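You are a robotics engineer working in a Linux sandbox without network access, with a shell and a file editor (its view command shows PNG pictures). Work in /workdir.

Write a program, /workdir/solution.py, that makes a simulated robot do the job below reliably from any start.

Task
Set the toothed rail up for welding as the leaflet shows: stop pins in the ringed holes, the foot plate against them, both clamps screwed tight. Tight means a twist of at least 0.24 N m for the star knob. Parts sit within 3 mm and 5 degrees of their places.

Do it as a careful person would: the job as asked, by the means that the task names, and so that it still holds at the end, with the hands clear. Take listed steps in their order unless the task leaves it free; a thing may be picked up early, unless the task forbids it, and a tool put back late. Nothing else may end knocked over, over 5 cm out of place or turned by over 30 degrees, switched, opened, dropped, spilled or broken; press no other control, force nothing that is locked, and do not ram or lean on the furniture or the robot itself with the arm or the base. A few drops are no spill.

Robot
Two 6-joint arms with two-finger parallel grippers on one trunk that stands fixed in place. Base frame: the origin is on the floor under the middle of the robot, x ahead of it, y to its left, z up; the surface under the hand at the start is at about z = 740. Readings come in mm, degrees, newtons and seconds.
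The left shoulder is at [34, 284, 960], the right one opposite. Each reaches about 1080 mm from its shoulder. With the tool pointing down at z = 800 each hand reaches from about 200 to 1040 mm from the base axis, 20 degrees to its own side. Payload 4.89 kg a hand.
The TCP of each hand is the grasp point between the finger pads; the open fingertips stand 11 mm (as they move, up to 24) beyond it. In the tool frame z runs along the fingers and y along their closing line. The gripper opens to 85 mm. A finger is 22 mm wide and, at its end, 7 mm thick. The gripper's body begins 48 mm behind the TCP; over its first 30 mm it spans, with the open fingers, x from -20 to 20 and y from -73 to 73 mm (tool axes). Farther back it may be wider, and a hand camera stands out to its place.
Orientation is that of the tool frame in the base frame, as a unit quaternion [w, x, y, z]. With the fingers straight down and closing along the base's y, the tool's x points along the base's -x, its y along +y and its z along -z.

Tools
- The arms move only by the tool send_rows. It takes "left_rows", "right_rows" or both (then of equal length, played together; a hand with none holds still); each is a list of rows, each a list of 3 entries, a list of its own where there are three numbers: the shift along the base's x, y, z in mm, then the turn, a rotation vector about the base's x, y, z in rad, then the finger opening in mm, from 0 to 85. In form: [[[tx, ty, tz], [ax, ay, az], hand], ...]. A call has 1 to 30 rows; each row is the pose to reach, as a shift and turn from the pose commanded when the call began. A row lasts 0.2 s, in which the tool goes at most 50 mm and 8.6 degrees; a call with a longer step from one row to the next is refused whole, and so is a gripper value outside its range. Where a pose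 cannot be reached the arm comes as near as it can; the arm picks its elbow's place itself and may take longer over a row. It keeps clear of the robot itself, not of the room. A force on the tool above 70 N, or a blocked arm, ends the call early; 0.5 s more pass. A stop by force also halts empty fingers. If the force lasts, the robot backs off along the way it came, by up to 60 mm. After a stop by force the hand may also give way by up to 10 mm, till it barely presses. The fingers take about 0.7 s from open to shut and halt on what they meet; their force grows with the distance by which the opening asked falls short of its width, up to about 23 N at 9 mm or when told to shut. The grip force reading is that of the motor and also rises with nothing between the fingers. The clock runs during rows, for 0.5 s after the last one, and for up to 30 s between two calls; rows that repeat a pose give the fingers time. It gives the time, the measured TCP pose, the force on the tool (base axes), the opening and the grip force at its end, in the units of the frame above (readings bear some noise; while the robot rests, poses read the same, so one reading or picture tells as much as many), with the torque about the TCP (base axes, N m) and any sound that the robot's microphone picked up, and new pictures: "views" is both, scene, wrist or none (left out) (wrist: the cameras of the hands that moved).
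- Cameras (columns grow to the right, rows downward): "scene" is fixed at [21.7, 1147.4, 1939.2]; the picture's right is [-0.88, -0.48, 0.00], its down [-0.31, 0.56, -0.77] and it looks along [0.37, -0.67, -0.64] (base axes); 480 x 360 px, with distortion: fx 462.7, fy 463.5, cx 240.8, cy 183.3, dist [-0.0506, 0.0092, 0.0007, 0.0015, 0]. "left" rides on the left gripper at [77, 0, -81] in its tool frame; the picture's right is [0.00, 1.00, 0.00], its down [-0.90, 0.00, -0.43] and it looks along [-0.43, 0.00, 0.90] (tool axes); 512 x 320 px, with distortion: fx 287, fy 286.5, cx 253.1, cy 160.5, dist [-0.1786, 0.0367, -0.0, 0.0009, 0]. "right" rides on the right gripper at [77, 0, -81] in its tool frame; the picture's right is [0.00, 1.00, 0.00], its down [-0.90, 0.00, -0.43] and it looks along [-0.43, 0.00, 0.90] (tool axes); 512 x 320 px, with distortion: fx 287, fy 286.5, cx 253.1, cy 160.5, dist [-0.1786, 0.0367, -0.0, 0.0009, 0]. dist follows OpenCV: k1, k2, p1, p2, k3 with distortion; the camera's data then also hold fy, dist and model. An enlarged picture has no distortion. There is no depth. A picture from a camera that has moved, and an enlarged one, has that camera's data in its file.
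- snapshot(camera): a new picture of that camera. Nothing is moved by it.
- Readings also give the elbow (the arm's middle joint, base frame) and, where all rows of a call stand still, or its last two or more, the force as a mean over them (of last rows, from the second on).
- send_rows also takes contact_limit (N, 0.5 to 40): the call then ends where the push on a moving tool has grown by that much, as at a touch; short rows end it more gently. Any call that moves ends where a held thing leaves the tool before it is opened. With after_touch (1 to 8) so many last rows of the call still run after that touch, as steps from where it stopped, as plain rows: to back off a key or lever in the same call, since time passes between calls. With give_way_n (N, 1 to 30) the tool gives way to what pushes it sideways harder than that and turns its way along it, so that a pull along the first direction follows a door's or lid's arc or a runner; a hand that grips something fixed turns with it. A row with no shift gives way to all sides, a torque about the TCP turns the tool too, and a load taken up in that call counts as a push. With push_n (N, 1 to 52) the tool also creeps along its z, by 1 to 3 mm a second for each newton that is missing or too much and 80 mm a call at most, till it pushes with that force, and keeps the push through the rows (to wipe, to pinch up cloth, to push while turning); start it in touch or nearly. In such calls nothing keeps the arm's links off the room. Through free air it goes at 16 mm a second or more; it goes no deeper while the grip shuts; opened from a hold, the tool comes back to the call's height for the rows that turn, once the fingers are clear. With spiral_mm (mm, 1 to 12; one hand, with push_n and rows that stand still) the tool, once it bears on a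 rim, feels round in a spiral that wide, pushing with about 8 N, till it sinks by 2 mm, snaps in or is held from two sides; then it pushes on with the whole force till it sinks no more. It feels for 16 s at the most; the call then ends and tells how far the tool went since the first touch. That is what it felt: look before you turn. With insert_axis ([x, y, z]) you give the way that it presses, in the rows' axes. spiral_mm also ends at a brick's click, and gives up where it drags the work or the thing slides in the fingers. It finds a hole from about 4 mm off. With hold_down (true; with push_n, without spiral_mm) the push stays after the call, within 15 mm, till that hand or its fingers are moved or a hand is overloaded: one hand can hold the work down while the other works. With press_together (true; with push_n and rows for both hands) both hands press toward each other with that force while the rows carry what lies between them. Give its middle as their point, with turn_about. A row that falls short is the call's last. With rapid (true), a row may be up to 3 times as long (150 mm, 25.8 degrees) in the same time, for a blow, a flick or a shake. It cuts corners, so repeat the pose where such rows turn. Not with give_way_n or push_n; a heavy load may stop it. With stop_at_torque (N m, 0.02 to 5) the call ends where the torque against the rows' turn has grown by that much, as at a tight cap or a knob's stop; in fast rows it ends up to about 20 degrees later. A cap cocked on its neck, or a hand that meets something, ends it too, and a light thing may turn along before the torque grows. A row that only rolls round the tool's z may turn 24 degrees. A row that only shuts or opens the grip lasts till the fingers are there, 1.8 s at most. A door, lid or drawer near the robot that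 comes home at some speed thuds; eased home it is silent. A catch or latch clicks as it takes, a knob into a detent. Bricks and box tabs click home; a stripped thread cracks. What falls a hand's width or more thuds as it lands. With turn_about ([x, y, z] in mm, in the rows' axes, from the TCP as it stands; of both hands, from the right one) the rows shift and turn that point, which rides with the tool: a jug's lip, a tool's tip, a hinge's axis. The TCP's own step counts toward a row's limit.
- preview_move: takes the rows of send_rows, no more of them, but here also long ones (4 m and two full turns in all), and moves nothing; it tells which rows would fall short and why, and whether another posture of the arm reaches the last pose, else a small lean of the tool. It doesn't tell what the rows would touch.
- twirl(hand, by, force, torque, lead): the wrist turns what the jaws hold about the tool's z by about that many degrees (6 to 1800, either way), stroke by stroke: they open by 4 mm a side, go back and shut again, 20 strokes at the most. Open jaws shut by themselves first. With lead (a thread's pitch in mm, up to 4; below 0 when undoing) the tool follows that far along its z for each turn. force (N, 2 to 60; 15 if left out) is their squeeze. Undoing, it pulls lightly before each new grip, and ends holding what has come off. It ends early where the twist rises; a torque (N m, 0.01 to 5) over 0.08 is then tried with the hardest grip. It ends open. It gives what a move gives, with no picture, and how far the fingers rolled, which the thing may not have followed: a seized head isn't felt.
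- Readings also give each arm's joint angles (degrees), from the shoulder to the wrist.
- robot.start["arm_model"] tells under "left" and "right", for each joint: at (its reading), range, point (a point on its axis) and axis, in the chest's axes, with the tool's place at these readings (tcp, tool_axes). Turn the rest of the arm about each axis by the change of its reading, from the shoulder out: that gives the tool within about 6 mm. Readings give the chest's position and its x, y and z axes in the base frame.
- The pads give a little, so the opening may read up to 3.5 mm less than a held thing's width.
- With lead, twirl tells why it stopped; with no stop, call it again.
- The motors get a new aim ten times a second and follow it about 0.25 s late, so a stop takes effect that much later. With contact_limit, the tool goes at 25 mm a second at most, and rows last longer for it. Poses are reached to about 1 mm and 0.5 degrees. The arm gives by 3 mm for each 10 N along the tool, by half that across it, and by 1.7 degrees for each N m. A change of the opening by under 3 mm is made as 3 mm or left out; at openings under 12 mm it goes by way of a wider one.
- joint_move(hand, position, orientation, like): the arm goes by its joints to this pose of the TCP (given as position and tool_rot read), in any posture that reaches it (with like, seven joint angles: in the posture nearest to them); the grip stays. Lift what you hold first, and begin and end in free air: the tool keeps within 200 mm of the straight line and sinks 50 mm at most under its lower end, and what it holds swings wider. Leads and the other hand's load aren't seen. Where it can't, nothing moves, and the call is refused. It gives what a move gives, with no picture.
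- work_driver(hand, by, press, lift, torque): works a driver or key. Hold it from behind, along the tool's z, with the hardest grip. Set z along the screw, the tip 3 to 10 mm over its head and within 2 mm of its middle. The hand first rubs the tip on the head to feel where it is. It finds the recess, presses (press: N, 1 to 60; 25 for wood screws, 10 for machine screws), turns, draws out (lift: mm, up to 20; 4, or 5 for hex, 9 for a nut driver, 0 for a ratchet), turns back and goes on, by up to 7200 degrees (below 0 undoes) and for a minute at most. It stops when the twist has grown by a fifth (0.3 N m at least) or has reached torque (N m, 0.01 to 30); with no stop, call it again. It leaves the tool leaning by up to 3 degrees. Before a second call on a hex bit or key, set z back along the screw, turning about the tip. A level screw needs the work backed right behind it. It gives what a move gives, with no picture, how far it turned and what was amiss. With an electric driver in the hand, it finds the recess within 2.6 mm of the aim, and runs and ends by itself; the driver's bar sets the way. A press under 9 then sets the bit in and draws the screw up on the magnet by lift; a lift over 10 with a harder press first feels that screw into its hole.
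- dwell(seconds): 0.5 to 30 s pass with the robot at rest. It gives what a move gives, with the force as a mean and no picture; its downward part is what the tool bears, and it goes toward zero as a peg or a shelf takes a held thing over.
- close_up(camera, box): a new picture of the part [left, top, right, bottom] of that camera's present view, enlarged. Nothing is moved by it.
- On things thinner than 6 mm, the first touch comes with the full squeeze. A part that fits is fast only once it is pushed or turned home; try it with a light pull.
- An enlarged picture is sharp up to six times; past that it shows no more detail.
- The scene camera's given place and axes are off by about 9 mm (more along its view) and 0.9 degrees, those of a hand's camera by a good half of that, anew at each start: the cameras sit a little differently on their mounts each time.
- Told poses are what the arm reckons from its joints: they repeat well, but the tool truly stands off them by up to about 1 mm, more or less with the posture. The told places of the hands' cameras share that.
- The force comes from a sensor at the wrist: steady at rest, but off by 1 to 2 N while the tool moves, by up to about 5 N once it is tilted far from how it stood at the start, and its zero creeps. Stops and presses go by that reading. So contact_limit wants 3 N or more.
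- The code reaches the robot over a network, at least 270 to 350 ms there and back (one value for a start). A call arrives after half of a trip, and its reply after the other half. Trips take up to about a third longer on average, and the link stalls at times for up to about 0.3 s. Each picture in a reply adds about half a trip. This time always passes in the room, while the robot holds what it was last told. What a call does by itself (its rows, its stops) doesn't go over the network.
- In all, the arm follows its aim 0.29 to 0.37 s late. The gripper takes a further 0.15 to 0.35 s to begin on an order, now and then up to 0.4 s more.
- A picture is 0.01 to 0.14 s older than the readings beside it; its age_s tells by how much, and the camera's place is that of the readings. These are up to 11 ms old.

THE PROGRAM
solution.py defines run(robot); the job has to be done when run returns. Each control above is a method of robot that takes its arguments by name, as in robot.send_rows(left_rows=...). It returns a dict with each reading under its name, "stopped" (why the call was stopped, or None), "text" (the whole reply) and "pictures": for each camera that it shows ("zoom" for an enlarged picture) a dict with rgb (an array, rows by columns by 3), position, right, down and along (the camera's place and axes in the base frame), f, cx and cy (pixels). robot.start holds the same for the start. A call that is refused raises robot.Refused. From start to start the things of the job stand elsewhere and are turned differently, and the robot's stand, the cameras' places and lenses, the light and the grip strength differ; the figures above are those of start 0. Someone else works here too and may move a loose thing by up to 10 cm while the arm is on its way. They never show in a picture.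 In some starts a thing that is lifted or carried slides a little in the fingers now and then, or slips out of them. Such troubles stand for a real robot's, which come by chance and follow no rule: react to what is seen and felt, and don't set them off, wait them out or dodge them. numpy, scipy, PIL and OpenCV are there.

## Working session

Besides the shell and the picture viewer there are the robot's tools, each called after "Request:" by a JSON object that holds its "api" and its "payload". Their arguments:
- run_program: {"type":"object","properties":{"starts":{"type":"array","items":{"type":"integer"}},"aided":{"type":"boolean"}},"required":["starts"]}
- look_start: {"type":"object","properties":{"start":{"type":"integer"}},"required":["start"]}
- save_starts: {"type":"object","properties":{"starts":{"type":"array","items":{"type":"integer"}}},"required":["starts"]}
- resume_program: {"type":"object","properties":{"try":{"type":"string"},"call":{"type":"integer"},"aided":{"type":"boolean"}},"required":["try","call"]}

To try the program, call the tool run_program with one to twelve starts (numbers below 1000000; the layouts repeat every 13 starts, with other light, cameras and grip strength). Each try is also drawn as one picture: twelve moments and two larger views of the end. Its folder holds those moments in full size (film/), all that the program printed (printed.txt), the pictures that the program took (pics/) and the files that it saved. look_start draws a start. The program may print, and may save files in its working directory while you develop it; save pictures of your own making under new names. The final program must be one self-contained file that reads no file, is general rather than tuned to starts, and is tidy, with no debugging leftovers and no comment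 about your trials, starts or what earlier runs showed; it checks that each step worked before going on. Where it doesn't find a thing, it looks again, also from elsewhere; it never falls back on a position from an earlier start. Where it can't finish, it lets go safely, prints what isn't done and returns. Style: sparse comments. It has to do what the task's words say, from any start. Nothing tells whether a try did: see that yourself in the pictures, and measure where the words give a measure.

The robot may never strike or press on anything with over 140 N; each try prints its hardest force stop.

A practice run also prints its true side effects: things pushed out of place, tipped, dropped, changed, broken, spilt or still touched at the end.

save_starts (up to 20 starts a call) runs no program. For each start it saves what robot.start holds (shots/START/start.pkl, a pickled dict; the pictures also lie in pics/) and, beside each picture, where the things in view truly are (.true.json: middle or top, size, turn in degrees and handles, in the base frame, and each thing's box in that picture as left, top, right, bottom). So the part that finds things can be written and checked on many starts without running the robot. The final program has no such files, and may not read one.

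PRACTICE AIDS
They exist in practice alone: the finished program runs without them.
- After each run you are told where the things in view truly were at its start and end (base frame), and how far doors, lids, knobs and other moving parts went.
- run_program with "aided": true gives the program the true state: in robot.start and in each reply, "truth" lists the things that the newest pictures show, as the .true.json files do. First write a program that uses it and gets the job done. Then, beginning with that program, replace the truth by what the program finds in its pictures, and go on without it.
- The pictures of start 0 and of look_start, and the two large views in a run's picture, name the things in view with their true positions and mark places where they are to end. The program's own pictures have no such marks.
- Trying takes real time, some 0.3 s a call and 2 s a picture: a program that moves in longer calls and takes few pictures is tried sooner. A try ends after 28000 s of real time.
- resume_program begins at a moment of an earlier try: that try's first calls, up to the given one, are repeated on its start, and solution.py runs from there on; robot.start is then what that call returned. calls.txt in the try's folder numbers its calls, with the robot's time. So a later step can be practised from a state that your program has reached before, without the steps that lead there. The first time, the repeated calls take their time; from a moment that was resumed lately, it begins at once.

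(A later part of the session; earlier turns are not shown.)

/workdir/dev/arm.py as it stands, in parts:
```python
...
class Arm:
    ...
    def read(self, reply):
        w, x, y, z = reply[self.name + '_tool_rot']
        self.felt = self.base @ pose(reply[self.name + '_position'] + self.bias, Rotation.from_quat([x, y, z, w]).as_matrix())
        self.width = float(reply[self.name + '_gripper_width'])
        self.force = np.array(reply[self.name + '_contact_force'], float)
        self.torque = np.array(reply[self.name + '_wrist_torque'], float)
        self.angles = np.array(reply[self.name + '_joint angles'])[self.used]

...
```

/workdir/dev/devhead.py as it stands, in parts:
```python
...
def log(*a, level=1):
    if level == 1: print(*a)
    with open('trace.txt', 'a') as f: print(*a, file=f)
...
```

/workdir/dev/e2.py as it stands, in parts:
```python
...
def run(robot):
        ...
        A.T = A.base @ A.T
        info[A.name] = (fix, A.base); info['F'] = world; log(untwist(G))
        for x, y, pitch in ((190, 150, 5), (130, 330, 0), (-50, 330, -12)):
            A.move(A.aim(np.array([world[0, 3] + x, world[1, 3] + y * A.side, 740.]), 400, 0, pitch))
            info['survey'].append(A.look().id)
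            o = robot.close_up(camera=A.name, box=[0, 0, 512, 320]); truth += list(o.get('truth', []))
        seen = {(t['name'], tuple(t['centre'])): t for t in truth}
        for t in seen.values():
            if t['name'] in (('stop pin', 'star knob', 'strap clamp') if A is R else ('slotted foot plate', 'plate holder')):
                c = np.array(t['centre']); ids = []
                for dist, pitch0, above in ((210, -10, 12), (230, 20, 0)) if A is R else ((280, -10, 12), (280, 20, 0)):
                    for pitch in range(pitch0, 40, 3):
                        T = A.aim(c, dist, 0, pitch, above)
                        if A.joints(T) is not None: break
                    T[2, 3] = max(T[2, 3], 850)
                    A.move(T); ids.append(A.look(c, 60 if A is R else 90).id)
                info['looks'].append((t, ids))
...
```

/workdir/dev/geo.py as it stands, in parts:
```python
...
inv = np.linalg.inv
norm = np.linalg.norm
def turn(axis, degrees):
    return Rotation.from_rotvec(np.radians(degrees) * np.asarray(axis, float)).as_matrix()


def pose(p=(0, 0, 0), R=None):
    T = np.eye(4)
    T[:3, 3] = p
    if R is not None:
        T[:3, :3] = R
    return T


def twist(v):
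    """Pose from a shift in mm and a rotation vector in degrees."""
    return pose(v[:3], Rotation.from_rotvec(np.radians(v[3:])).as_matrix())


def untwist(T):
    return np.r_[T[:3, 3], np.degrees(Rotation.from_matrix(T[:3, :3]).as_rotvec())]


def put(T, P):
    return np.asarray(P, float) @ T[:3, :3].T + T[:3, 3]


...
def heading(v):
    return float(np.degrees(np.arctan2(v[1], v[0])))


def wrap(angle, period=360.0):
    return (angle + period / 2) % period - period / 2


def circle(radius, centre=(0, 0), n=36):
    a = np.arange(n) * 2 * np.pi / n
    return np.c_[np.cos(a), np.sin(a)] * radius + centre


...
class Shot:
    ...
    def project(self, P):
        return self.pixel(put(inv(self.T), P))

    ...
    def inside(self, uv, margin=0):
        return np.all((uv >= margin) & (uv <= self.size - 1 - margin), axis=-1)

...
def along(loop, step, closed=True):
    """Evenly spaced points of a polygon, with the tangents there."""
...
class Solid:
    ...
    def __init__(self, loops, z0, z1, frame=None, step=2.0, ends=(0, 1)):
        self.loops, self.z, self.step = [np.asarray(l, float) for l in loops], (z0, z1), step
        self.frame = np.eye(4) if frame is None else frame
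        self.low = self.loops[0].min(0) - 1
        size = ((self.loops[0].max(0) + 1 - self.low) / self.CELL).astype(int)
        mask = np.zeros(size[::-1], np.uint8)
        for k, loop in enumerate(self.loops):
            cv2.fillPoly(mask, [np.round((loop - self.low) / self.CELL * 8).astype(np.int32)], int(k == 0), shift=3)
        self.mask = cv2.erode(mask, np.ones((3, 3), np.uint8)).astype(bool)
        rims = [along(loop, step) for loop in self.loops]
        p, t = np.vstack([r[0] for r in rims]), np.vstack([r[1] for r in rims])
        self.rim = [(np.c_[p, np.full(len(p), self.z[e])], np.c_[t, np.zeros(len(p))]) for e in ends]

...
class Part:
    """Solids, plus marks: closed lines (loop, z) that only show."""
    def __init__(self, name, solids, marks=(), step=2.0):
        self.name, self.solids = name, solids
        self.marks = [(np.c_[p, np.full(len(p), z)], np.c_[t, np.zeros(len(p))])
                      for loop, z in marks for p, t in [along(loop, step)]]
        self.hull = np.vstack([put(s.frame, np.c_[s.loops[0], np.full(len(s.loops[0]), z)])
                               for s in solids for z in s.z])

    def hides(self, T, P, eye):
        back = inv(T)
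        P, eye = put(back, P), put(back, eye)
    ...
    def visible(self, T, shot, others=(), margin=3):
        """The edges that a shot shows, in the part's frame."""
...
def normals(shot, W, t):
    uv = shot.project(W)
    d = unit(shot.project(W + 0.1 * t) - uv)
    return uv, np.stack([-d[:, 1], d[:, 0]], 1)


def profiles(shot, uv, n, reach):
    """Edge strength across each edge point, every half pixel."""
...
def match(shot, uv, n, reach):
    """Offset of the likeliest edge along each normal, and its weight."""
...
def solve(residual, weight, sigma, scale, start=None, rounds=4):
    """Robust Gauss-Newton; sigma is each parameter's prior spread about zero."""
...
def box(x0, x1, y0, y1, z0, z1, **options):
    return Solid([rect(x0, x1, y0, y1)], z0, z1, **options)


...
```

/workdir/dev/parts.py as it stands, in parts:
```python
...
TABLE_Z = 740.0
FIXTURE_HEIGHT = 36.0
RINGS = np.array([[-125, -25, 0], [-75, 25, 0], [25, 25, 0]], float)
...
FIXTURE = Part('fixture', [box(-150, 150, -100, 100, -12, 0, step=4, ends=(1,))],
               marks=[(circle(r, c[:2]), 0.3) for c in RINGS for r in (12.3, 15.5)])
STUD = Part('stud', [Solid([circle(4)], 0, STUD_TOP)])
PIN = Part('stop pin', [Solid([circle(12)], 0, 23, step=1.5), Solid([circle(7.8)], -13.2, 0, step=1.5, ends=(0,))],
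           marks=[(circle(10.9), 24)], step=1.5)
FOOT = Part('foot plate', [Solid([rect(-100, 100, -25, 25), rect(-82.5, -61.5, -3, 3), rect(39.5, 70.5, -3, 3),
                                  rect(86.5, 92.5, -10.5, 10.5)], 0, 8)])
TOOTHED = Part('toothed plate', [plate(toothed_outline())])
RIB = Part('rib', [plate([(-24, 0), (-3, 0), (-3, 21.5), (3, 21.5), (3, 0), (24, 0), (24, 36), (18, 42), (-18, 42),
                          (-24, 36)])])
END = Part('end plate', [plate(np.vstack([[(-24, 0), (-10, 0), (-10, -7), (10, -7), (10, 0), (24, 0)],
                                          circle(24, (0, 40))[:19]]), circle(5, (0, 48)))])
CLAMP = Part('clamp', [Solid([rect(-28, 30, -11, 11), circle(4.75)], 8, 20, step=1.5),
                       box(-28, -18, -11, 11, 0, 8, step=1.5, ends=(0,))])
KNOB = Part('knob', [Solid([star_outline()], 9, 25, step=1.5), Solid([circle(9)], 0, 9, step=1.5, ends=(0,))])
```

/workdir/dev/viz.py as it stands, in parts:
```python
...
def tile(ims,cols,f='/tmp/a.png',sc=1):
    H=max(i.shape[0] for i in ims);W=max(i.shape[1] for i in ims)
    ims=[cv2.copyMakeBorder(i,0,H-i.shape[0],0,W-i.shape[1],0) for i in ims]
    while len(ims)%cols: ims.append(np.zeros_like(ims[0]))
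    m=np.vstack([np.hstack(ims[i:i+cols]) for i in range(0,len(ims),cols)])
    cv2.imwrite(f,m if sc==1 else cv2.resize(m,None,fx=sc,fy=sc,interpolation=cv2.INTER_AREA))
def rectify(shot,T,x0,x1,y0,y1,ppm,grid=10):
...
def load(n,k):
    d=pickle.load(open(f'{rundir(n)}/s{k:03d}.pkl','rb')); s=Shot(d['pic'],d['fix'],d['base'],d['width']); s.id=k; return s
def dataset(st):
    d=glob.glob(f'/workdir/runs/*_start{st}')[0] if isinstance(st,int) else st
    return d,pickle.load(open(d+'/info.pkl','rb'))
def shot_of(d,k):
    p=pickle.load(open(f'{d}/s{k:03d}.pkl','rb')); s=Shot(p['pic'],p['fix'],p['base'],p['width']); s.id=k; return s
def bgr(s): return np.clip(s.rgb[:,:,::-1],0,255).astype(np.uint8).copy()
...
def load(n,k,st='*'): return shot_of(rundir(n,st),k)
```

View /tmp/a.png

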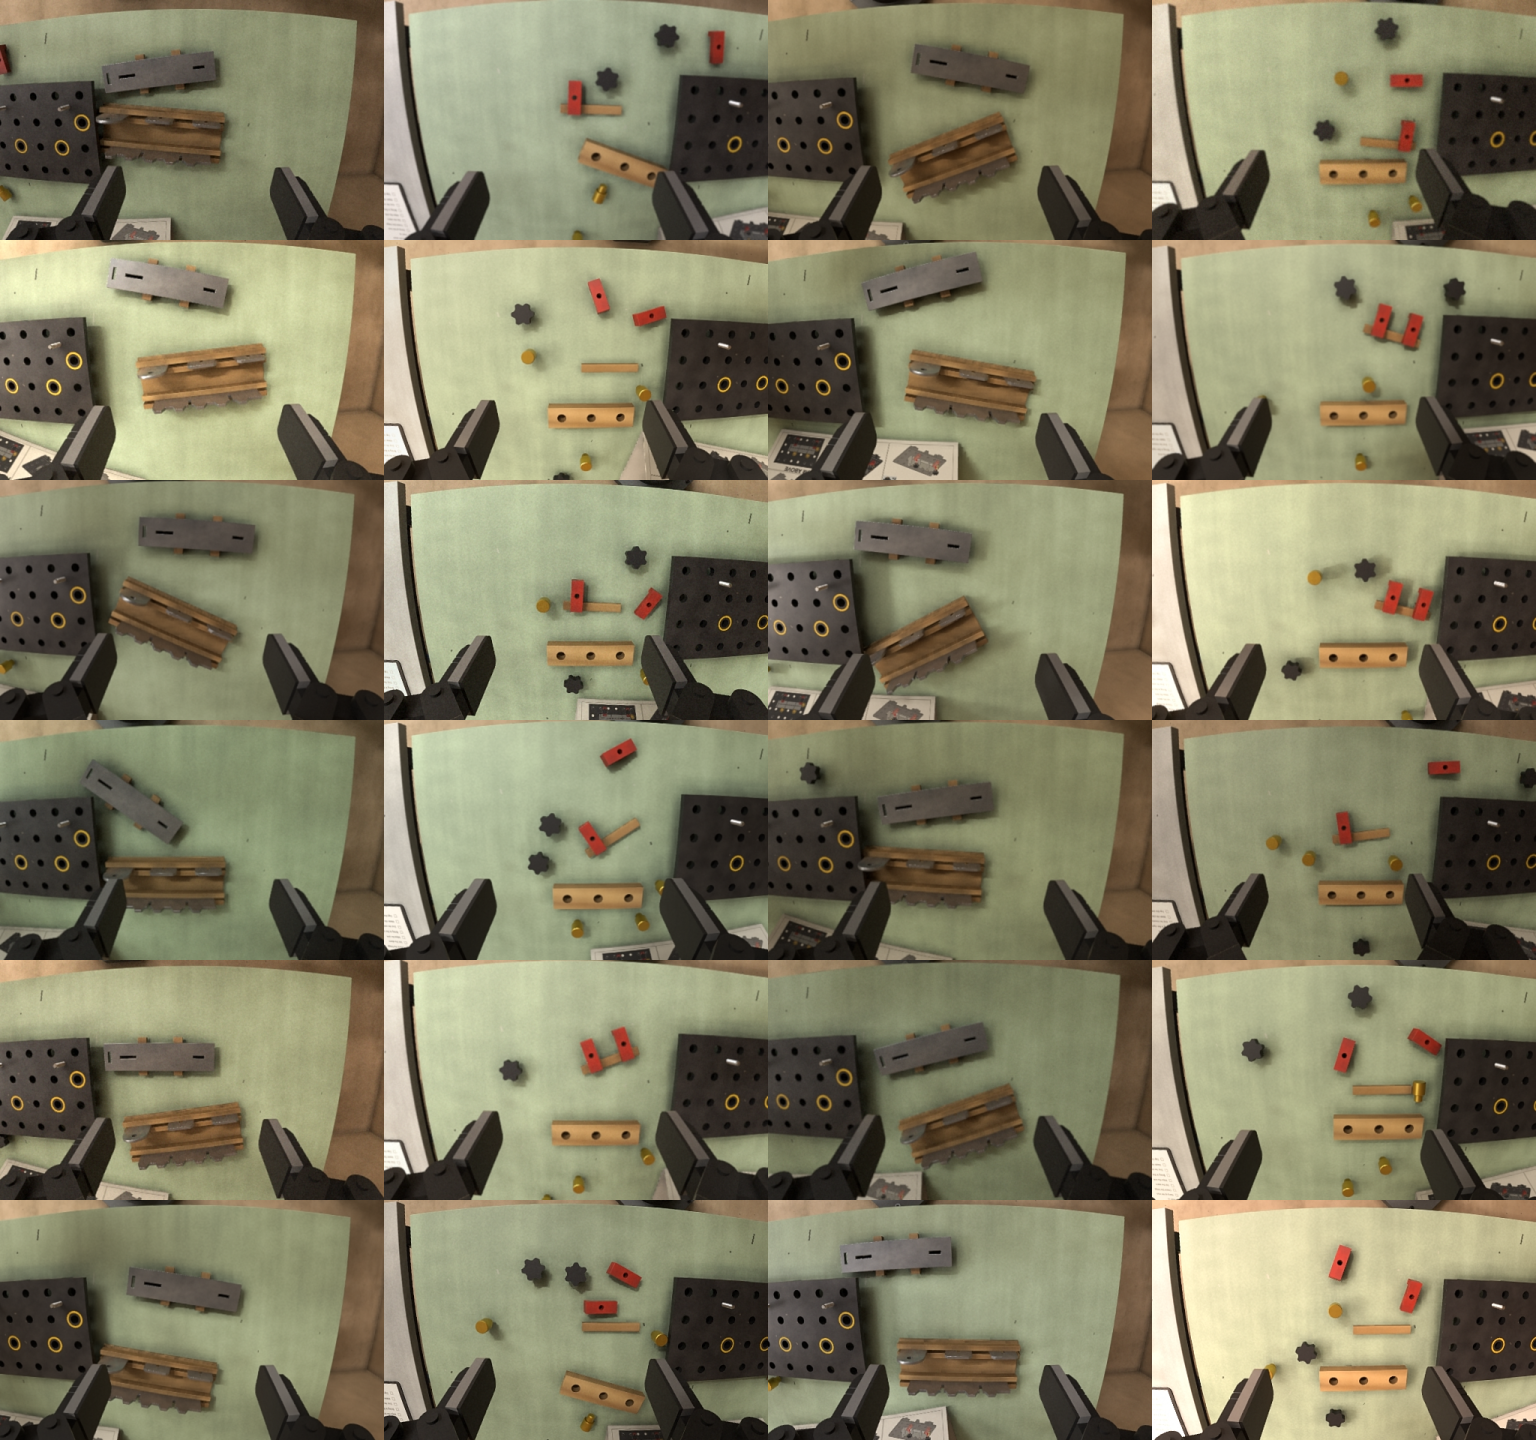

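```bash
cd /workdir/dev; python3 - <<'EOF'
from viz import *
ims=[]
for st in (13,16,19,22):
    d,info=dataset(st)
    ims+=[bgr(shot_of(d,k)) for k in (12,14,15)]
tile(ims,3,sc=1)
print(ims[0].shape)
EOF
```

```text
(320, 512, 3)
```

View /tmp/a.png

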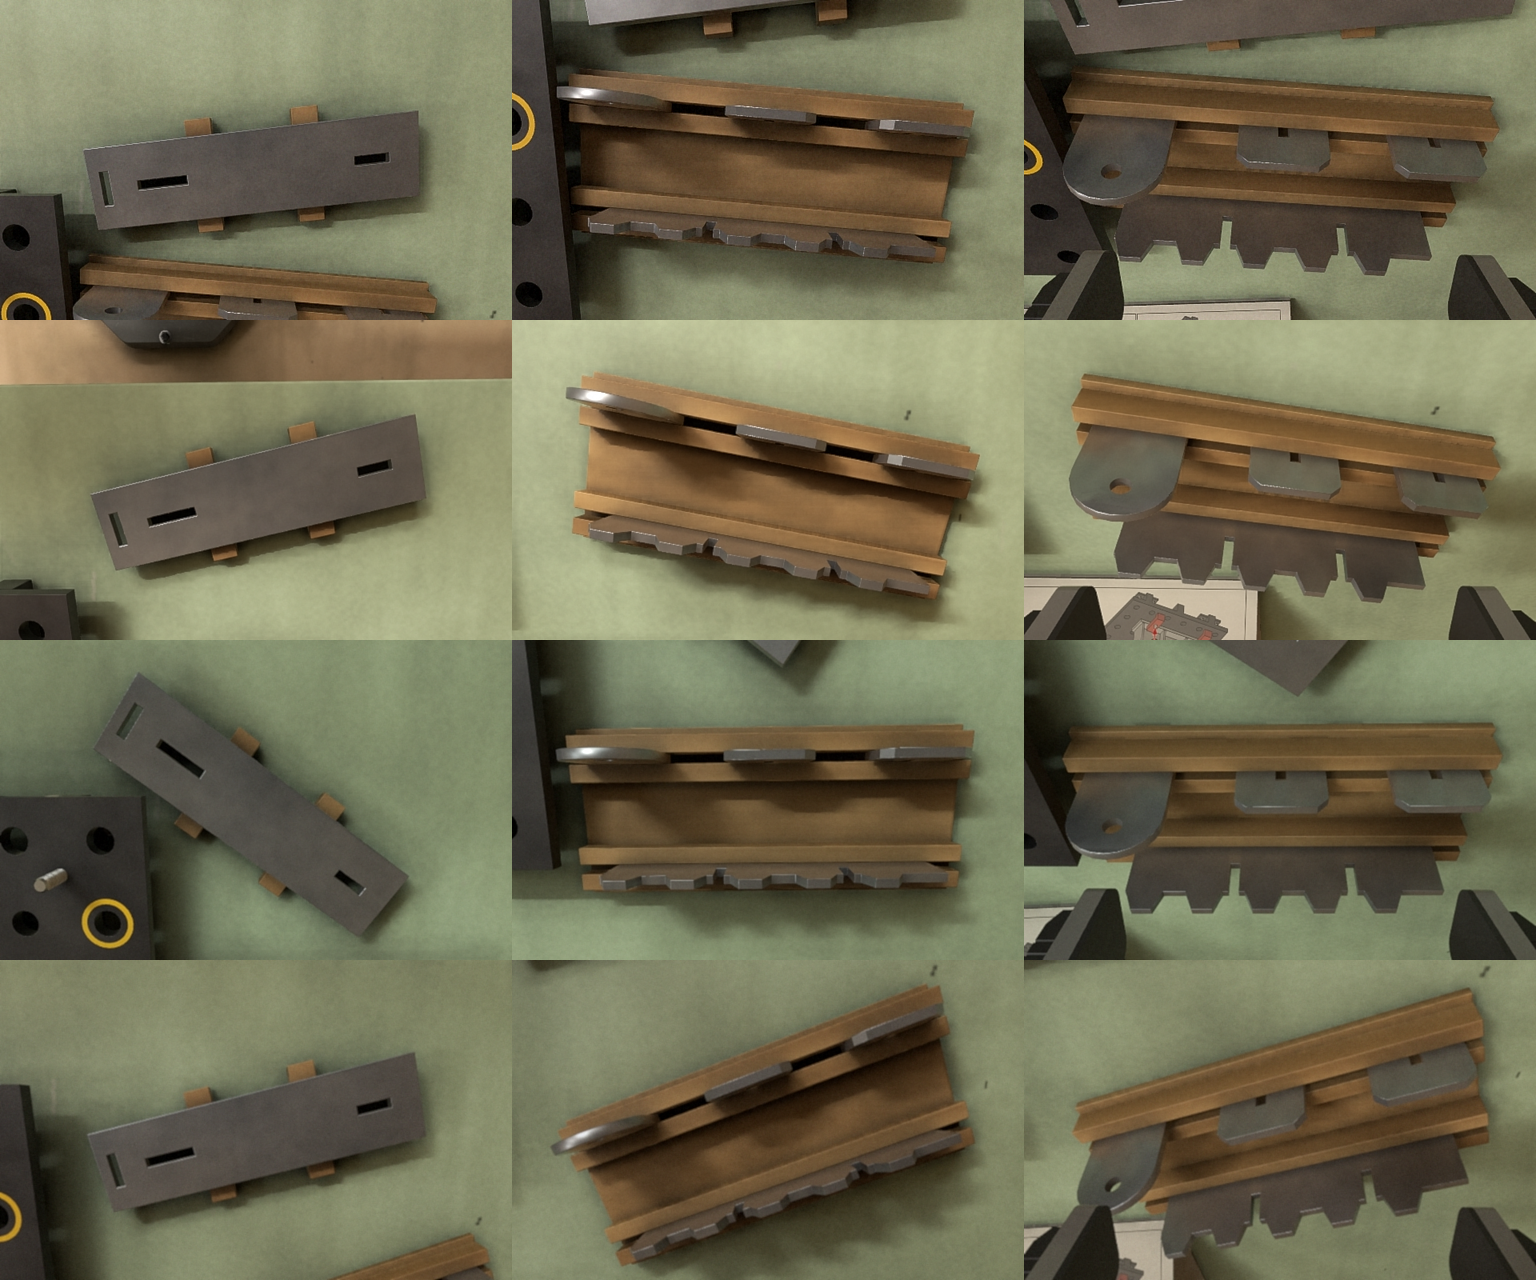

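```bash
cd /workdir/dev; python3 - <<'EOF'
from viz import *
d,info=dataset(19)
t=[t for t in info['truth'] if t['name']=='plate holder'][0]; print(t, info['F'][:3,3])
T=pose([*t['centre'][:2],762],turn(Z,t['yaw']))
a=rectify(shot_of(d,14),T,-130,130,-60,60,4)
t=[t for t in info['truth'] if t['name']=='plate rest'][0]; print(t)
T=pose([*t['centre'][:2],752],turn(Z,t['yaw']))
b=rectify(shot_of(d,12),T,-130,130,-50,50,4)
tile([a,b],1)
EOF
```

```text
{'name': 'plate holder', 'centre': [663.0, 245.0, 751.0], 'size': [230.0, 100.0, 22.0], 'yaw': -89.0, 'tilt': 0, 'foot_top_z': [740.0, 762.0]} [594.2  -29.3  776.61]
{'name': 'plate rest', 'centre': [506.0, 187.0, 746.0], 'size': [81.0, 70.0, 12.0], 'yaw': -126.0, 'tilt': 0, 'foot_top_z': [740.0, 752.0]}
```

View /tmp/a.png

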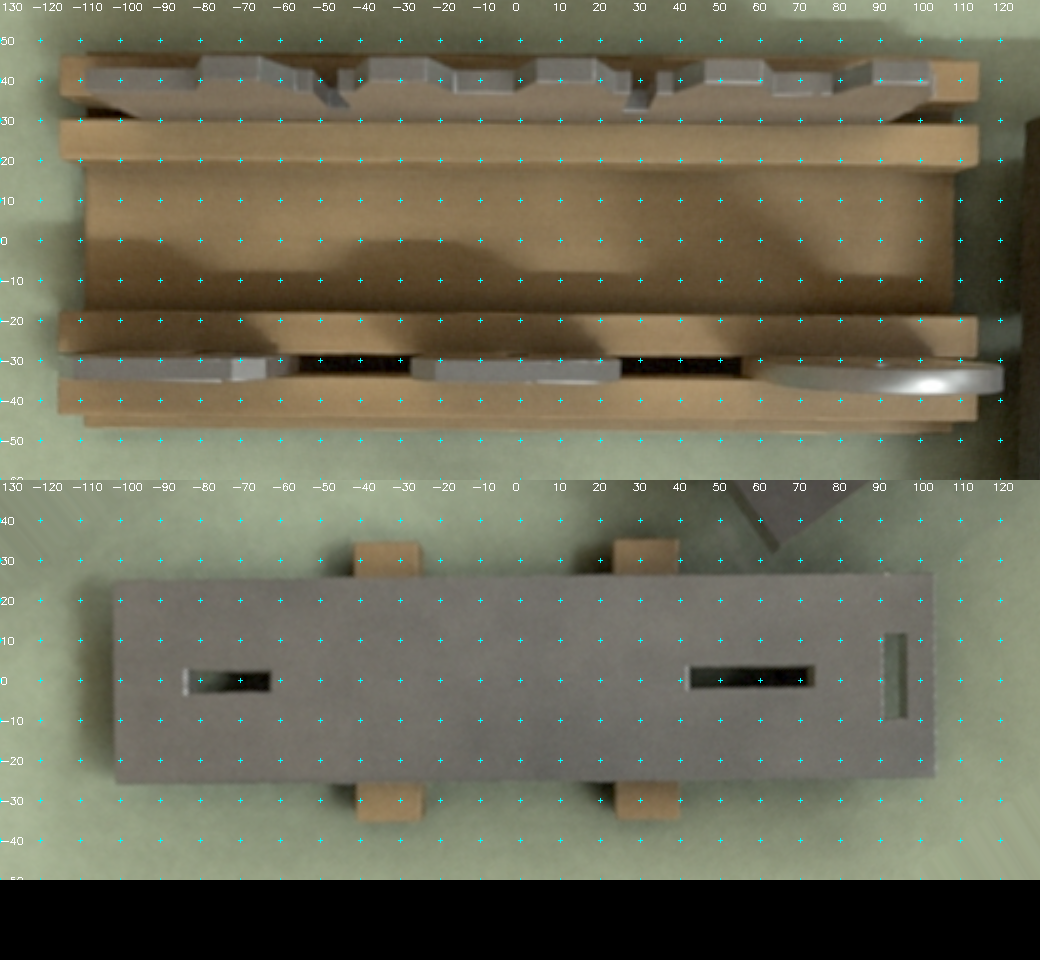

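```bash
cd /workdir/dev; python3 - <<'EOF'
import re
s=open('parts.py').read()
s+='''HOLDER = Part('plate holder', [box(-115, 115, -50, 50, 0, 6, step=4)] +
              [box(-115, 115, y - 5, y + 5, 6, 22, step=4, ends=(1,)) for y in (-40.3, -23.7, 23.7, 40.3)])
REST = Part('plate rest', [box(x - 8, x + 8, -35, 35, 0, 12) for x in (-32.5, 32.5)])
BLOCK = Part('pin block', [box(-85, 85, -22, 22, 0, 22, step=3)])
BATTEN = Part('batten', [box(-55, 55, -8, 8, 0, 8, step=3)])
'''
open('parts.py','w').write(s)
EOF
cat > fitting.py <<'EOF'
from calib import *  # dev


def fit(part, T, shots, sigma, others=(), frame=None):
    """Fits a part's edges to shots. sigma is how far it may be off, along and about the axes of `frame`.

    Returns the pose and the share of its edges that were found."""
    frame = pose(put(T, part.middle)) if frame is None else frame
    sigma, local = np.asarray(sigma, float), inv(frame) @ T
    dice = np.random.default_rng(0).uniform(-1, 1, (2500, 6))

    def placed(x):
        return frame @ twist(x) @ local

    def edges(x):
        for shot in shots:
            P, t = part.visible(placed(x), shot, others)
            if len(P):
                yield (shot, P, *normals(shot, put(placed(x), P), t @ placed(x)[:3, :3].T))

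    x = np.zeros(6)
    for share in (2.2, 0.6):
        tries = x + share * sigma * dice
        merit, count = np.zeros(len(tries)), 0
        for shot, P, uv, n in edges(x):
            J = np.stack([((shot.project(put(placed(x + 0.01 * e), P)) - uv) * n).sum(1) / 0.01 for e in np.eye(6)])
            offsets = (tries - x) @ J
            reach = int(min(np.abs(offsets).max(), 60)) + 1
            s, g = profiles(shot, uv, n, reach)
            g = gaussian_filter1d(g / (g + 8), max(reach / 8, 0.5), axis=1)
            merit += g[np.arange(len(P)), np.clip(np.round((offsets - s[0]) * 2).astype(int), 0, len(s) - 1)].sum(1)
            count += len(P)
        if count < 12:
            return T, 0.0
        x = tries[np.argmax(merit / count - 0.003 * ((tries / np.maximum(sigma, 1e-6)) ** 2).sum(1))]
    for reach in (3.0, 2.0, 1.5):
        found = [(shot, P, uv + n * offset[:, None], n, weight)
                 for shot, P, uv, n in edges(x) for offset, weight in [match(shot, uv, n, reach)]]
        if not found:
            return T, 0.0

        def residual(x):
            return np.concatenate([((shot.project(put(placed(x), P)) - uv) * n).sum(1) for shot, P, uv, n, _ in found])

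        weights = np.concatenate([f[4] for f in found])
        x = solve(residual, 0.1 * weights, sigma, reach / 2.2, x)
    return placed(x), float(np.mean(weights * np.exp(-0.5 * (residual(x) / 0.9) ** 2)))
EOF
python3 - <<'EOF'
s=open('/workdir/dev/geo.py').read()
s=s.replace("""                               for s in solids for z in s.z])
""","""                               for s in solids for z in s.z])
        self.middle = (self.hull.min(0) + self.hull.max(0)) / 2
        self.radius = norm(self.hull - self.middle, axis=1).max()
""")
open('/workdir/dev/geo.py','w').write(s)
EOF
cat > t1.py <<'EOF'
from viz import *
from fitting import *
import time
NAMES={'stop pin':PIN,'slotted foot plate':FOOT,'toothed plate':TOOTHED,'notched rib':RIB,'round-topped end plate':END,'strap clamp':CLAMP,'star knob':KNOB,'plate rest':REST,'plate holder':HOLDER,'batten':BATTEN,'pin block':BLOCK}
def truth_poses(t):
    part=NAMES[t['name']]; c=np.array(t['centre']); yaw=t['yaw']
    Rs=[turn(Z,yaw)]
    if part is CLAMP: Rs=[turn(Z,yaw+90)@turn(Y,t['tilt'])]
    if part is PIN and t['tilt']>45: Rs=[turn(Z,yaw+a)@turn(Y,90) for a in range(0,360,15)]
    return [pose(c-R@part.middle,R) for R in Rs]
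if __name__=='__main__':
  out={}
  for st in range(13,25):
    d,info=dataset(st); out[st]=[]
    for t,ids in info['looks']:
        shots=[shot_of(d,k) for k in ids]; part=NAMES[t['name']]
        t0=time.time()
        T,q=max((fit(part,T,shots,[2,2,1,1,1,3]) for T in truth_poses(t)),key=lambda r:r[1])
        print(st,part.name,t['tilt'],put(T,part.middle)-t['centre'],'%.1f %.1f q %.2f  t %.2f'%(wrap(heading(T[:,0])-t['yaw'],30),np.degrees(np.arccos(T[2,2])),q,time.time()-t0))
        out[st].append((part.name,T,ids))
        if part is HOLDER:
            H=T
            for t in info['truth']:
                p=NAMES.get(t['name'])
                if p in (TOOTHED,RIB,END):
                    T,q=fit(p,truth_poses(t)[0],shots,[2,2,1,1,1,1],[(HOLDER,H)])
                    print('   ',p.name,untwist(inv(H)@T),'q %.2f'%q); out[st].append((p.name,T,ids))
  pickle.dump(out,open('/tmp/fits.pkl','wb'))
EOF
python3 t1.py > /tmp/t1.txt; head -42 /tmp/t1.txt; awk '{for(i=1;i<=NF;i++) if($i=="q") print $(i+1), $0}' /tmp/t1.txt | sort -n | head -12
```

```text
13 foot plate 0 [-0.23 -1.29  0.53] 0.2 0.9 q 0.82  t 0.11
13 plate holder 0 [-0.07 -1.31 -0.01] 0.2 0.1 q 0.63  t 0.15
    toothed plate [ 5.03 32.13 12.93  0.18 -0.02 -0.  ] q 0.75
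    rib [-81.99 -32.18   6.1   -0.23  -0.07  -0.14] q 0.67
    rib [ -0.03 -32.04   6.    -0.12   0.04  -0.16] q 0.80
    end plate [ 82.1  -32.01  12.88  -0.13   0.15  -0.04] q 0.80
13 stop pin 90 [-0.7  -1.86 -1.05] -0.8 90.3 q 0.60  t 0.99
13 stop pin 90 [-1.86 -1.37 -0.7 ] 3.1 90.3 q 0.57  t 0.96
13 stop pin 0 [-1.02 -1.73 -1.32] 0.3 0.4 q 0.68  t 0.04
13 clamp 9 [-0.45 -0.15 -0.6 ] 0.2 10.1 q 0.80  t 0.04
13 clamp 0 [-1.15 -1.28 -1.14] 0.1 0.1 q 0.82  t 0.04
13 knob 0 [ 2.02 -1.75  0.27] -0.4 0.1 q 0.08  t 0.04
13 knob 0 [2.91 0.31 0.3 ] 0.1 0.2 q 0.14  t 0.04
14 foot plate 0 [-0.38 -0.28 -1.37] 0.3 0.9 q 0.69  t 0.09
14 plate holder 0 [-0.15 -0.05 -1.88] -0.1 0.2 q 0.61  t 0.14
    toothed plate [ 5.49 32.02 13.54 -0.07 -0.51 -0.11] q 0.71
    rib [-81.7  -33.29   7.87  -0.45   0.06   0.27] q 0.42
    rib [  0.28 -32.3    6.97  -0.57  -0.05   0.13] q 0.68
    end plate [ 82.15 -32.05  13.    -0.18   0.21   0.03] q 0.72
14 stop pin 0 [-0.55 -0.71 -0.6 ] -0.2 0.3 q 0.59  t 0.03
14 stop pin 0 [-0.76  0.13 -0.49] -0.1 0.1 q 0.54  t 0.04
14 stop pin 0 [-0.98  0.79 -0.94] 0.2 0.1 q 0.60  t 0.04
14 clamp 0 [-0.68  0.44 -0.24] -0.6 0.4 q 0.63  t 0.05
14 clamp 9 [-0.74  0.17 -1.08] 0.4 9.1 q 0.76  t 0.05
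14 knob 0 [-2.92  0.68 -0.56] -0.4 0.1 q 0.11  t 0.04
14 knob 0 [-2.78  0.88 -0.44] -0.5 0.1 q 0.10  t 0.04
15 foot plate 0 [ 0.69  0.32 -0.43] -0.4 0.3 q 0.76  t 0.09
15 plate holder 0 [ 0.84  0.6  -0.34] 0.4 0.1 q 0.64  t 0.12
    toothed plate [ 5.23 32.03 12.92  0.19 -0.08 -0.05] q 0.75
    rib [-81.54 -32.27   6.31  -0.36  -0.2   -0.1 ] q 0.74
    rib [  0.34 -32.39   6.51  -0.47  -0.26  -0.12] q 0.81
    end plate [ 82.06 -32.36  12.98  -0.21   0.07  -0.08] q 0.82
15 stop pin 0 [ 1.65  1.03 -0.8 ] -0.0 0.6 q 0.81  t 0.04
15 stop pin 0 [ 1.86  1.05 -1.28] -0.4 0.4 q 0.75  t 0.04
15 stop pin 0 [ 1.55  0.63 -0.99] -0.2 0.6 q 0.78  t 0.04
15 clamp 9 [ 1.96  0.43 -1.41] 0.2 9.3 q 0.87  t 0.04
15 clamp 9 [ 1.78  0.28 -0.78] -0.4 9.1 q 0.81  t 0.05
15 knob 0 [-0.41 -3.37  0.01] 1.1 0.1 q 0.13  t 0.05
15 knob 0 [-2.88  1.89 -0.38] -0.3 0.2 q 0.14  t 0.04
16 foot plate 0 [ 0.7   0.62 -0.18] 0.0 0.4 q 0.76  t 0.09
16 plate holder 0 [1.17 0.79 0.15] 0.4 0.1 q 0.59  t 0.12
    toothed plate [ 4.56 31.96 12.85  0.06 -0.13 -0.19] q 0.70
0.08 13 knob 0 [ 2.02 -1.75  0.27] -0.4 0.1 q 0.08  t 0.04
0.10 14 knob 0 [-2.78  0.88 -0.44] -0.5 0.1 q 0.10  t 0.04
0.10 16 knob 0 [-1.86 -0.38 -0.45] -0.5 0.1 q 0.10  t 0.04
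0.10 18 knob 0 [-1.88 -3.46 -0.03] -0.2 0.2 q 0.10  t 0.04
0.10 18 knob 0 [-3.39  0.22 -0.45] 0.3 0.1 q 0.10  t 0.04
0.10 21 knob 0 [ 2.57 -0.03  0.33] 0.1 0.2 q 0.10  t 0.05
0.11 14 knob 0 [-2.92  0.68 -0.56] -0.4 0.1 q 0.11  t 0.04
0.11 16 knob 0 [-1.92  0.   -0.36] 0.5 0.0 q 0.11  t 0.05
0.11 23 knob 0 [-3.03  0.21 -0.36] -0.6 0.1 q 0.11  t 0.04
0.12 20 knob 0 [-0.27  4.11 -0.25] -0.4 0.1 q 0.12  t 0.04
0.13 15 knob 0 [-0.41 -3.37  0.01] 1.1 0.1 q 0.13  t 0.05
0.13 17 knob 0 [ 1.98 -1.9   0.3 ] 0.1 0.2 q 0.13  t 0.04
```

```bash
cd /workdir/dev; sed -i 's/    if part is CLAMP: Rs=/    if part is KNOB: Rs=[turn(Z,yaw+30)]\n    if part is CLAMP: Rs=/' t1.py; python3 t1.py > /tmp/t1.txt; awk '{for(i=1;i<=NF;i++) if($i=="q") print $(i+1), $0}' /tmp/t1.txt | sort -n | head -12
cat > t2.py <<'EOF'
from t1 import *
out=pickle.load(open('/tmp/fits.pkl','rb'))
P={p.name:p for p in NAMES.values()}
for st in out:
    d,info=dataset(st)
    print(st,'F',round(info['F'][2,3],2),' '.join('%s %.1f'%(n[:4],put(T,P[n].hull)[:,2].min()-info['F'][2,3]-(12 if n=='foot plate' else 0)) for n,T,_ in out[st] if P[n] not in (RIB,END,TOOTHED)))
EOF
python3 t2.py
```

```text
0.42     rib [-81.7  -33.29   7.87  -0.45   0.06   0.27] q 0.42
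0.44 21 knob 0 [-1.01 -1.08  0.75] -0.4 0.3 q 0.44  t 0.04
0.47 16 knob 0 [1.19 1.97 0.01] 0.6 0.1 q 0.47  t 0.04
0.49 13 knob 0 [-1.31 -0.71  0.08] -0.1 0.4 q 0.49  t 0.05
0.49 16 knob 0 [0.77 1.67 0.65] 0.5 0.1 q 0.49  t 0.04
0.52 18 knob 0 [ 0.41  1.14 -0.29] -0.1 0.2 q 0.52  t 0.04
0.52 23 knob 0 [ 0.26 -0.99 -0.13] 0.4 0.3 q 0.52  t 0.05
0.53     rib [-82.13 -32.3    6.55  -0.56   0.05  -0.03] q 0.53
0.53 13 knob 0 [-1.17 -0.42  0.21] 0.3 0.2 q 0.53  t 0.04
0.53 16 stop pin 0 [ 1.85  2.54 -0.96] -0.1 0.0 q 0.53  t 0.04
0.54 14 stop pin 0 [-0.76  0.13 -0.49] -0.1 0.1 q 0.54  t 0.04
0.54 20 knob 0 [ 0.03 -0.96 -0.33] -0.3 0.1 q 0.54  t 0.05
13 F 776.63 foot -36.8 plat -36.7 stop -37.8 stop -37.4 stop -37.1 clam -37.3 clam -37.8 knob -37.0 knob -37.1
14 F 775.68 foot -37.9 plat -37.8 stop -35.4 stop -35.3 stop -35.7 clam -35.8 clam -36.7 knob -36.4 knob -36.6
15 F 776.1 foot -36.8 plat -36.6 stop -36.1 stop -36.5 stop -36.3 clam -37.4 clam -36.8 knob -37.6 knob -36.6
16 F 776.62 foot -37.0 plat -36.6 stop -36.1 stop -36.7 stop -36.9 clam -36.8 clam -36.3 knob -37.1 knob -36.5
17 F 776.47 foot -37.0 plat -36.9 stop -35.7 stop -35.8 stop -36.0 clam -37.1 clam -37.4 knob -37.1 knob -36.5
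18 F 776.32 foot -37.0 plat -36.5 stop -36.0 stop -36.3 stop -36.4 clam -37.6 clam -37.8 knob -37.1 knob -37.3
19 F 776.61 foot -36.7 plat -36.6 stop -36.0 stop -36.2 stop -35.9 clam -37.6 clam -37.7 knob -36.9 knob -37.1
20 F 775.91 foot -37.3 plat -37.3 stop -35.7 stop -35.6 stop -36.1 clam -37.1 clam -37.3 knob -36.8 knob -36.7
21 F 777.02 foot -37.6 plat -37.5 stop -36.0 stop -36.0 stop -36.1 clam -36.7 clam -37.0 knob -36.8 knob -36.8
22 F 776.73 foot -38.1 plat -37.0 stop -37.2 stop -35.5 stop -35.9 clam -36.8 clam -37.0 knob -36.5 knob -36.6
23 F 776.56 foot -36.4 plat -37.1 stop -36.1 stop -37.2 stop -36.6 clam -37.6 clam -37.7 knob -37.2 knob -37.0
24 F 776.63 foot -37.5 plat -36.7 stop -35.9 stop -35.7 stop -36.0 clam -36.7 clam -36.7 knob -36.7 knob -37.1
```

```bash
cd /workdir/dev; sed -i 's/FIXTURE_HEIGHT = 36.0/FIXTURE_HEIGHT = 36.6/' parts.py
cat > sight.py <<'EOF'
from fitting import *  # dev


def silhouette(part, T, shot, corner=(0, 0), size=None):
    mask = np.zeros(tuple(shot.size if size is None else size)[::-1], np.uint8)
    for solid in part.solids:
        a, b = (shot.project(put(T @ solid.frame, np.c_[solid.outline, np.full(len(solid.outline), z)])) - corner
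                for z in solid.z)
        for share in np.linspace(0, 1, int(min(np.abs(a - b).max(), 200) / 2) + 2):
            cv2.fillPoly(mask, [np.round(8 * (a + share * (b - a))).astype(np.int32)], 1, shift=3)
    return mask
EOF
python3 - <<'EOF'
s=open('/workdir/dev/geo.py').read()
s=s.replace("""        rims = [along(loop, step) for loop in self.loops]
""","""        first = self.loops[0]
        self.outline = np.vstack([np.linspace(a, b, int(norm(b - a) / 25) + 1, endpoint=False)
                                  for a, b in zip(first, np.roll(first, -1, 0))])
        rims = [along(loop, step) for loop in self.loops]
""")
open('/workdir/dev/geo.py','w').write(s)
EOF
cat > t3.py <<'EOF'
from t1 import *
from sight import *
out=pickle.load(open('/tmp/fits.pkl','rb'))
P={p.name:p for p in NAMES.values()}
S={}
def table(shot):
    L=np.log(cv2.GaussianBlur(shot.rgb,(0,0),1)+4)
    green=L[...,1]-0.6*L[...,0]-0.4*L[...,2]
    m=(green>0.06)&(L[...,1]>L[...,0]-0.03)&(L[...,1]>np.log(50))
    return np.median(L[m],0),L,m.mean()
for st in out:
    d,info=dataset(st)
    tabs=[]
    for k in info['survey']+[i for _,ids in info['looks'] for i in ids]:
        s=shot_of(d,k); tb,L,fr=table(s); tabs.append(np.r_[tb[0]-tb[1],tb[2]-tb[1],np.exp(tb[1]),fr])
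        R=L-tb; Fe=np.stack([R[...,0]-R[...,1],R[...,2]-R[...,1],R[...,1]],-1)
        fing=cv2.dilate(silhouette(s.screens[0][0],s.tool,s),np.ones((9,9),np.uint8))
        items=[(P[n],T) for n,T,ids in out[st]]+[(FIXTURE,info['F'])]+[(NAMES[t['name']],truth_poses(t)[0]) for t in info['truth'] if t['name']=='pin block']
        ms=[silhouette(p,T,s) if s.inside(s.project(put(T,p.middle)),-100) else np.zeros((320,512),np.uint8) for p,T in items]
        for (p,T),m in zip(items,ms):
            m=cv2.erode(m,np.ones((5,5),np.uint8))&~fing
            if p is HOLDER:
                for (q,_),mm in zip(items,ms):
                    if q is not HOLDER: m&=~cv2.dilate(mm,np.ones((5,5),np.uint8))
            if m.sum()>30: S.setdefault(p.name,[]).append(Fe[m>0][np.random.randint(0,m.sum(),40)])
        if k not in info['survey']:
            m=~cv2.dilate(np.max(ms,0),np.ones((5,5),np.uint8))&~fing&cv2.dilate(np.max(ms,0),np.ones((25,25),np.uint8))&1
            S.setdefault('around',[]).append(Fe[m>0][np.random.randint(0,m.sum(),100)])
    tabs=np.array(tabs); print(st,tabs[:3].mean(0),tabs[3:6].mean(0),tabs[6:10].std(0),tabs[10:].std(0))
im=np.full((900,1600,3),255,np.uint8)
cols={'around':(0,200,0),'stop pin':(0,200,255),'clamp':(0,0,255),'knob':(0,0,0),'foot plate':(255,0,0),'toothed plate':(255,128,0),'rib':(255,0,255),'end plate':(255,0,255),'plate holder':(0,80,160),'pin block':(80,140,200),'fixture':(150,150,150)}
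for n,c in cols.items():
    A=np.vstack(S[n]); print(n,np.percentile(A,2,0),np.median(A,0),np.percentile(A,98,0))
    for a in A[np.random.randint(0,len(A),2500)]:
        cv2.circle(im,(int(150+a[0]*400),int(300-a[1]*400)),1,c,-1)
        cv2.circle(im,(int(950+a[0]*400),int(200-a[2]*250)),1,c,-1)
for x in np.arange(-.25,1.6,.25):
    for o in (150,950): cv2.line(im,(int(o+x*400),0),(int(o+x*400),900),(220,220,220)); cv2.putText(im,'%.2f'%x,(int(o+x*400),890),0,.4,0)
for y in np.arange(-1.5,.75,.25): cv2.putText(im,'%.2f'%y,(0,int(300-y*400)),0,.4,0)
for y in np.arange(-2.5,.75,.25): cv2.putText(im,'%.2f'%y,(800,int(200-y*250)),0,.4,0)
cv2.imwrite('/tmp/a.png',im)
EOF
python3 t3.py
```

```text
13 [ -0.03  -0.25 142.26   0.46] [ -0.05  -0.18 157.07   0.58] [0.   0.   7.48 0.12] [ 0.    0.01 10.98  0.09]
14 [  0.01  -0.31 140.87   0.43] [ -0.02  -0.26 168.68   0.52] [0.   0.01 5.94 0.13] [ 0.    0.02 11.55  0.11]
15 [ -0.02  -0.27 198.91   0.47] [ -0.02  -0.24 188.91   0.52] [0.   0.01 7.36 0.03] [ 0.    0.01 14.43  0.15]
16 [ -0.02  -0.28 150.73   0.37] [ -0.01  -0.25 164.04   0.52] [ 0.01  0.02 15.89  0.05] [ 0.    0.02 16.82  0.14]
17 [ -0.03  -0.25 157.01   0.5 ] [ -0.05  -0.22 168.15   0.53] [0.   0.   5.79 0.11] [ 0.    0.02 21.75  0.14]
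18 [ -0.02  -0.26 145.34   0.44] [  0.    -0.26 180.62   0.53] [ 0.01  0.01 13.99  0.15] [ 0.    0.01 12.46  0.17]
19 [ -0.09  -0.26 137.1    0.5 ] [ -0.06  -0.22 174.18   0.52] [0.   0.01 3.74 0.07] [ 0.01  0.02 17.96  0.13]
20 [ -0.02  -0.3  139.77   0.45] [ -0.01  -0.27 138.63   0.52] [0.01 0.01 7.47 0.12] [ 0.    0.01 16.24  0.11]
21 [ -0.    -0.28 152.46   0.42] [ -0.03  -0.23 179.29   0.55] [0.   0.01 3.61 0.09] [ 0.    0.02 20.1   0.16]
22 [ -0.04  -0.27 124.84   0.45] [ -0.02  -0.26 160.88   0.56] [0.   0.   3.42 0.08] [ 0.    0.02 13.49  0.15]
23 [ -0.03  -0.26 155.3    0.48] [ -0.03  -0.23 151.58   0.53] [0.   0.01 8.76 0.14] [ 0.    0.01 12.21  0.15]
24 [ -0.04  -0.21 157.26   0.45] [  0.03  -0.24 191.22   0.1 ] [0.   0.01 4.72 0.08] [ 0.    0.   15.1   0.11]
around [-0.02 -0.24 -1.44] [ 0.   -0.01 -0.19] [0.31 0.04 0.14]
stop pin [ 0.13 -1.12 -0.9 ] [ 0.29 -0.85 -0.48] [ 0.42 -0.37  0.13]
clamp [ 0.5  -0.23 -1.96] [ 1.04 -0.05 -1.11] [ 1.22  0.07 -0.7 ]
knob [ 0.01 -0.23 -1.76] [ 0.11  0.12 -1.24] [ 0.23  0.18 -0.7 ]
foot plate [ 0.03  0.05 -1.11] [ 0.11  0.16 -0.52] [ 0.18  0.21 -0.14]
toothed plate [ 0.06 -0.21 -1.02] [ 0.2   0.05 -0.66] [ 0.32  0.18 -0.38]
rib [ 0.04 -0.25 -1.06] [ 0.15  0.09 -0.56] [ 0.33  0.19 -0.23]
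end plate [ 0.03 -0.23 -1.28] [ 0.13  0.09 -0.54] [0.32 0.24 0.28]
plate holder [ 0.25 -0.47 -1.72] [ 0.32 -0.21 -0.6 ] [ 0.46 -0.12 -0.25]
pin block [ 0.15 -0.48 -1.77] [ 0.29 -0.23 -0.32] [ 0.44 -0.07  0.07]
fixture [ 0.04 -0.44 -2.71] [ 0.15  0.13 -1.2 ] [ 0.26  0.21 -0.26]
```

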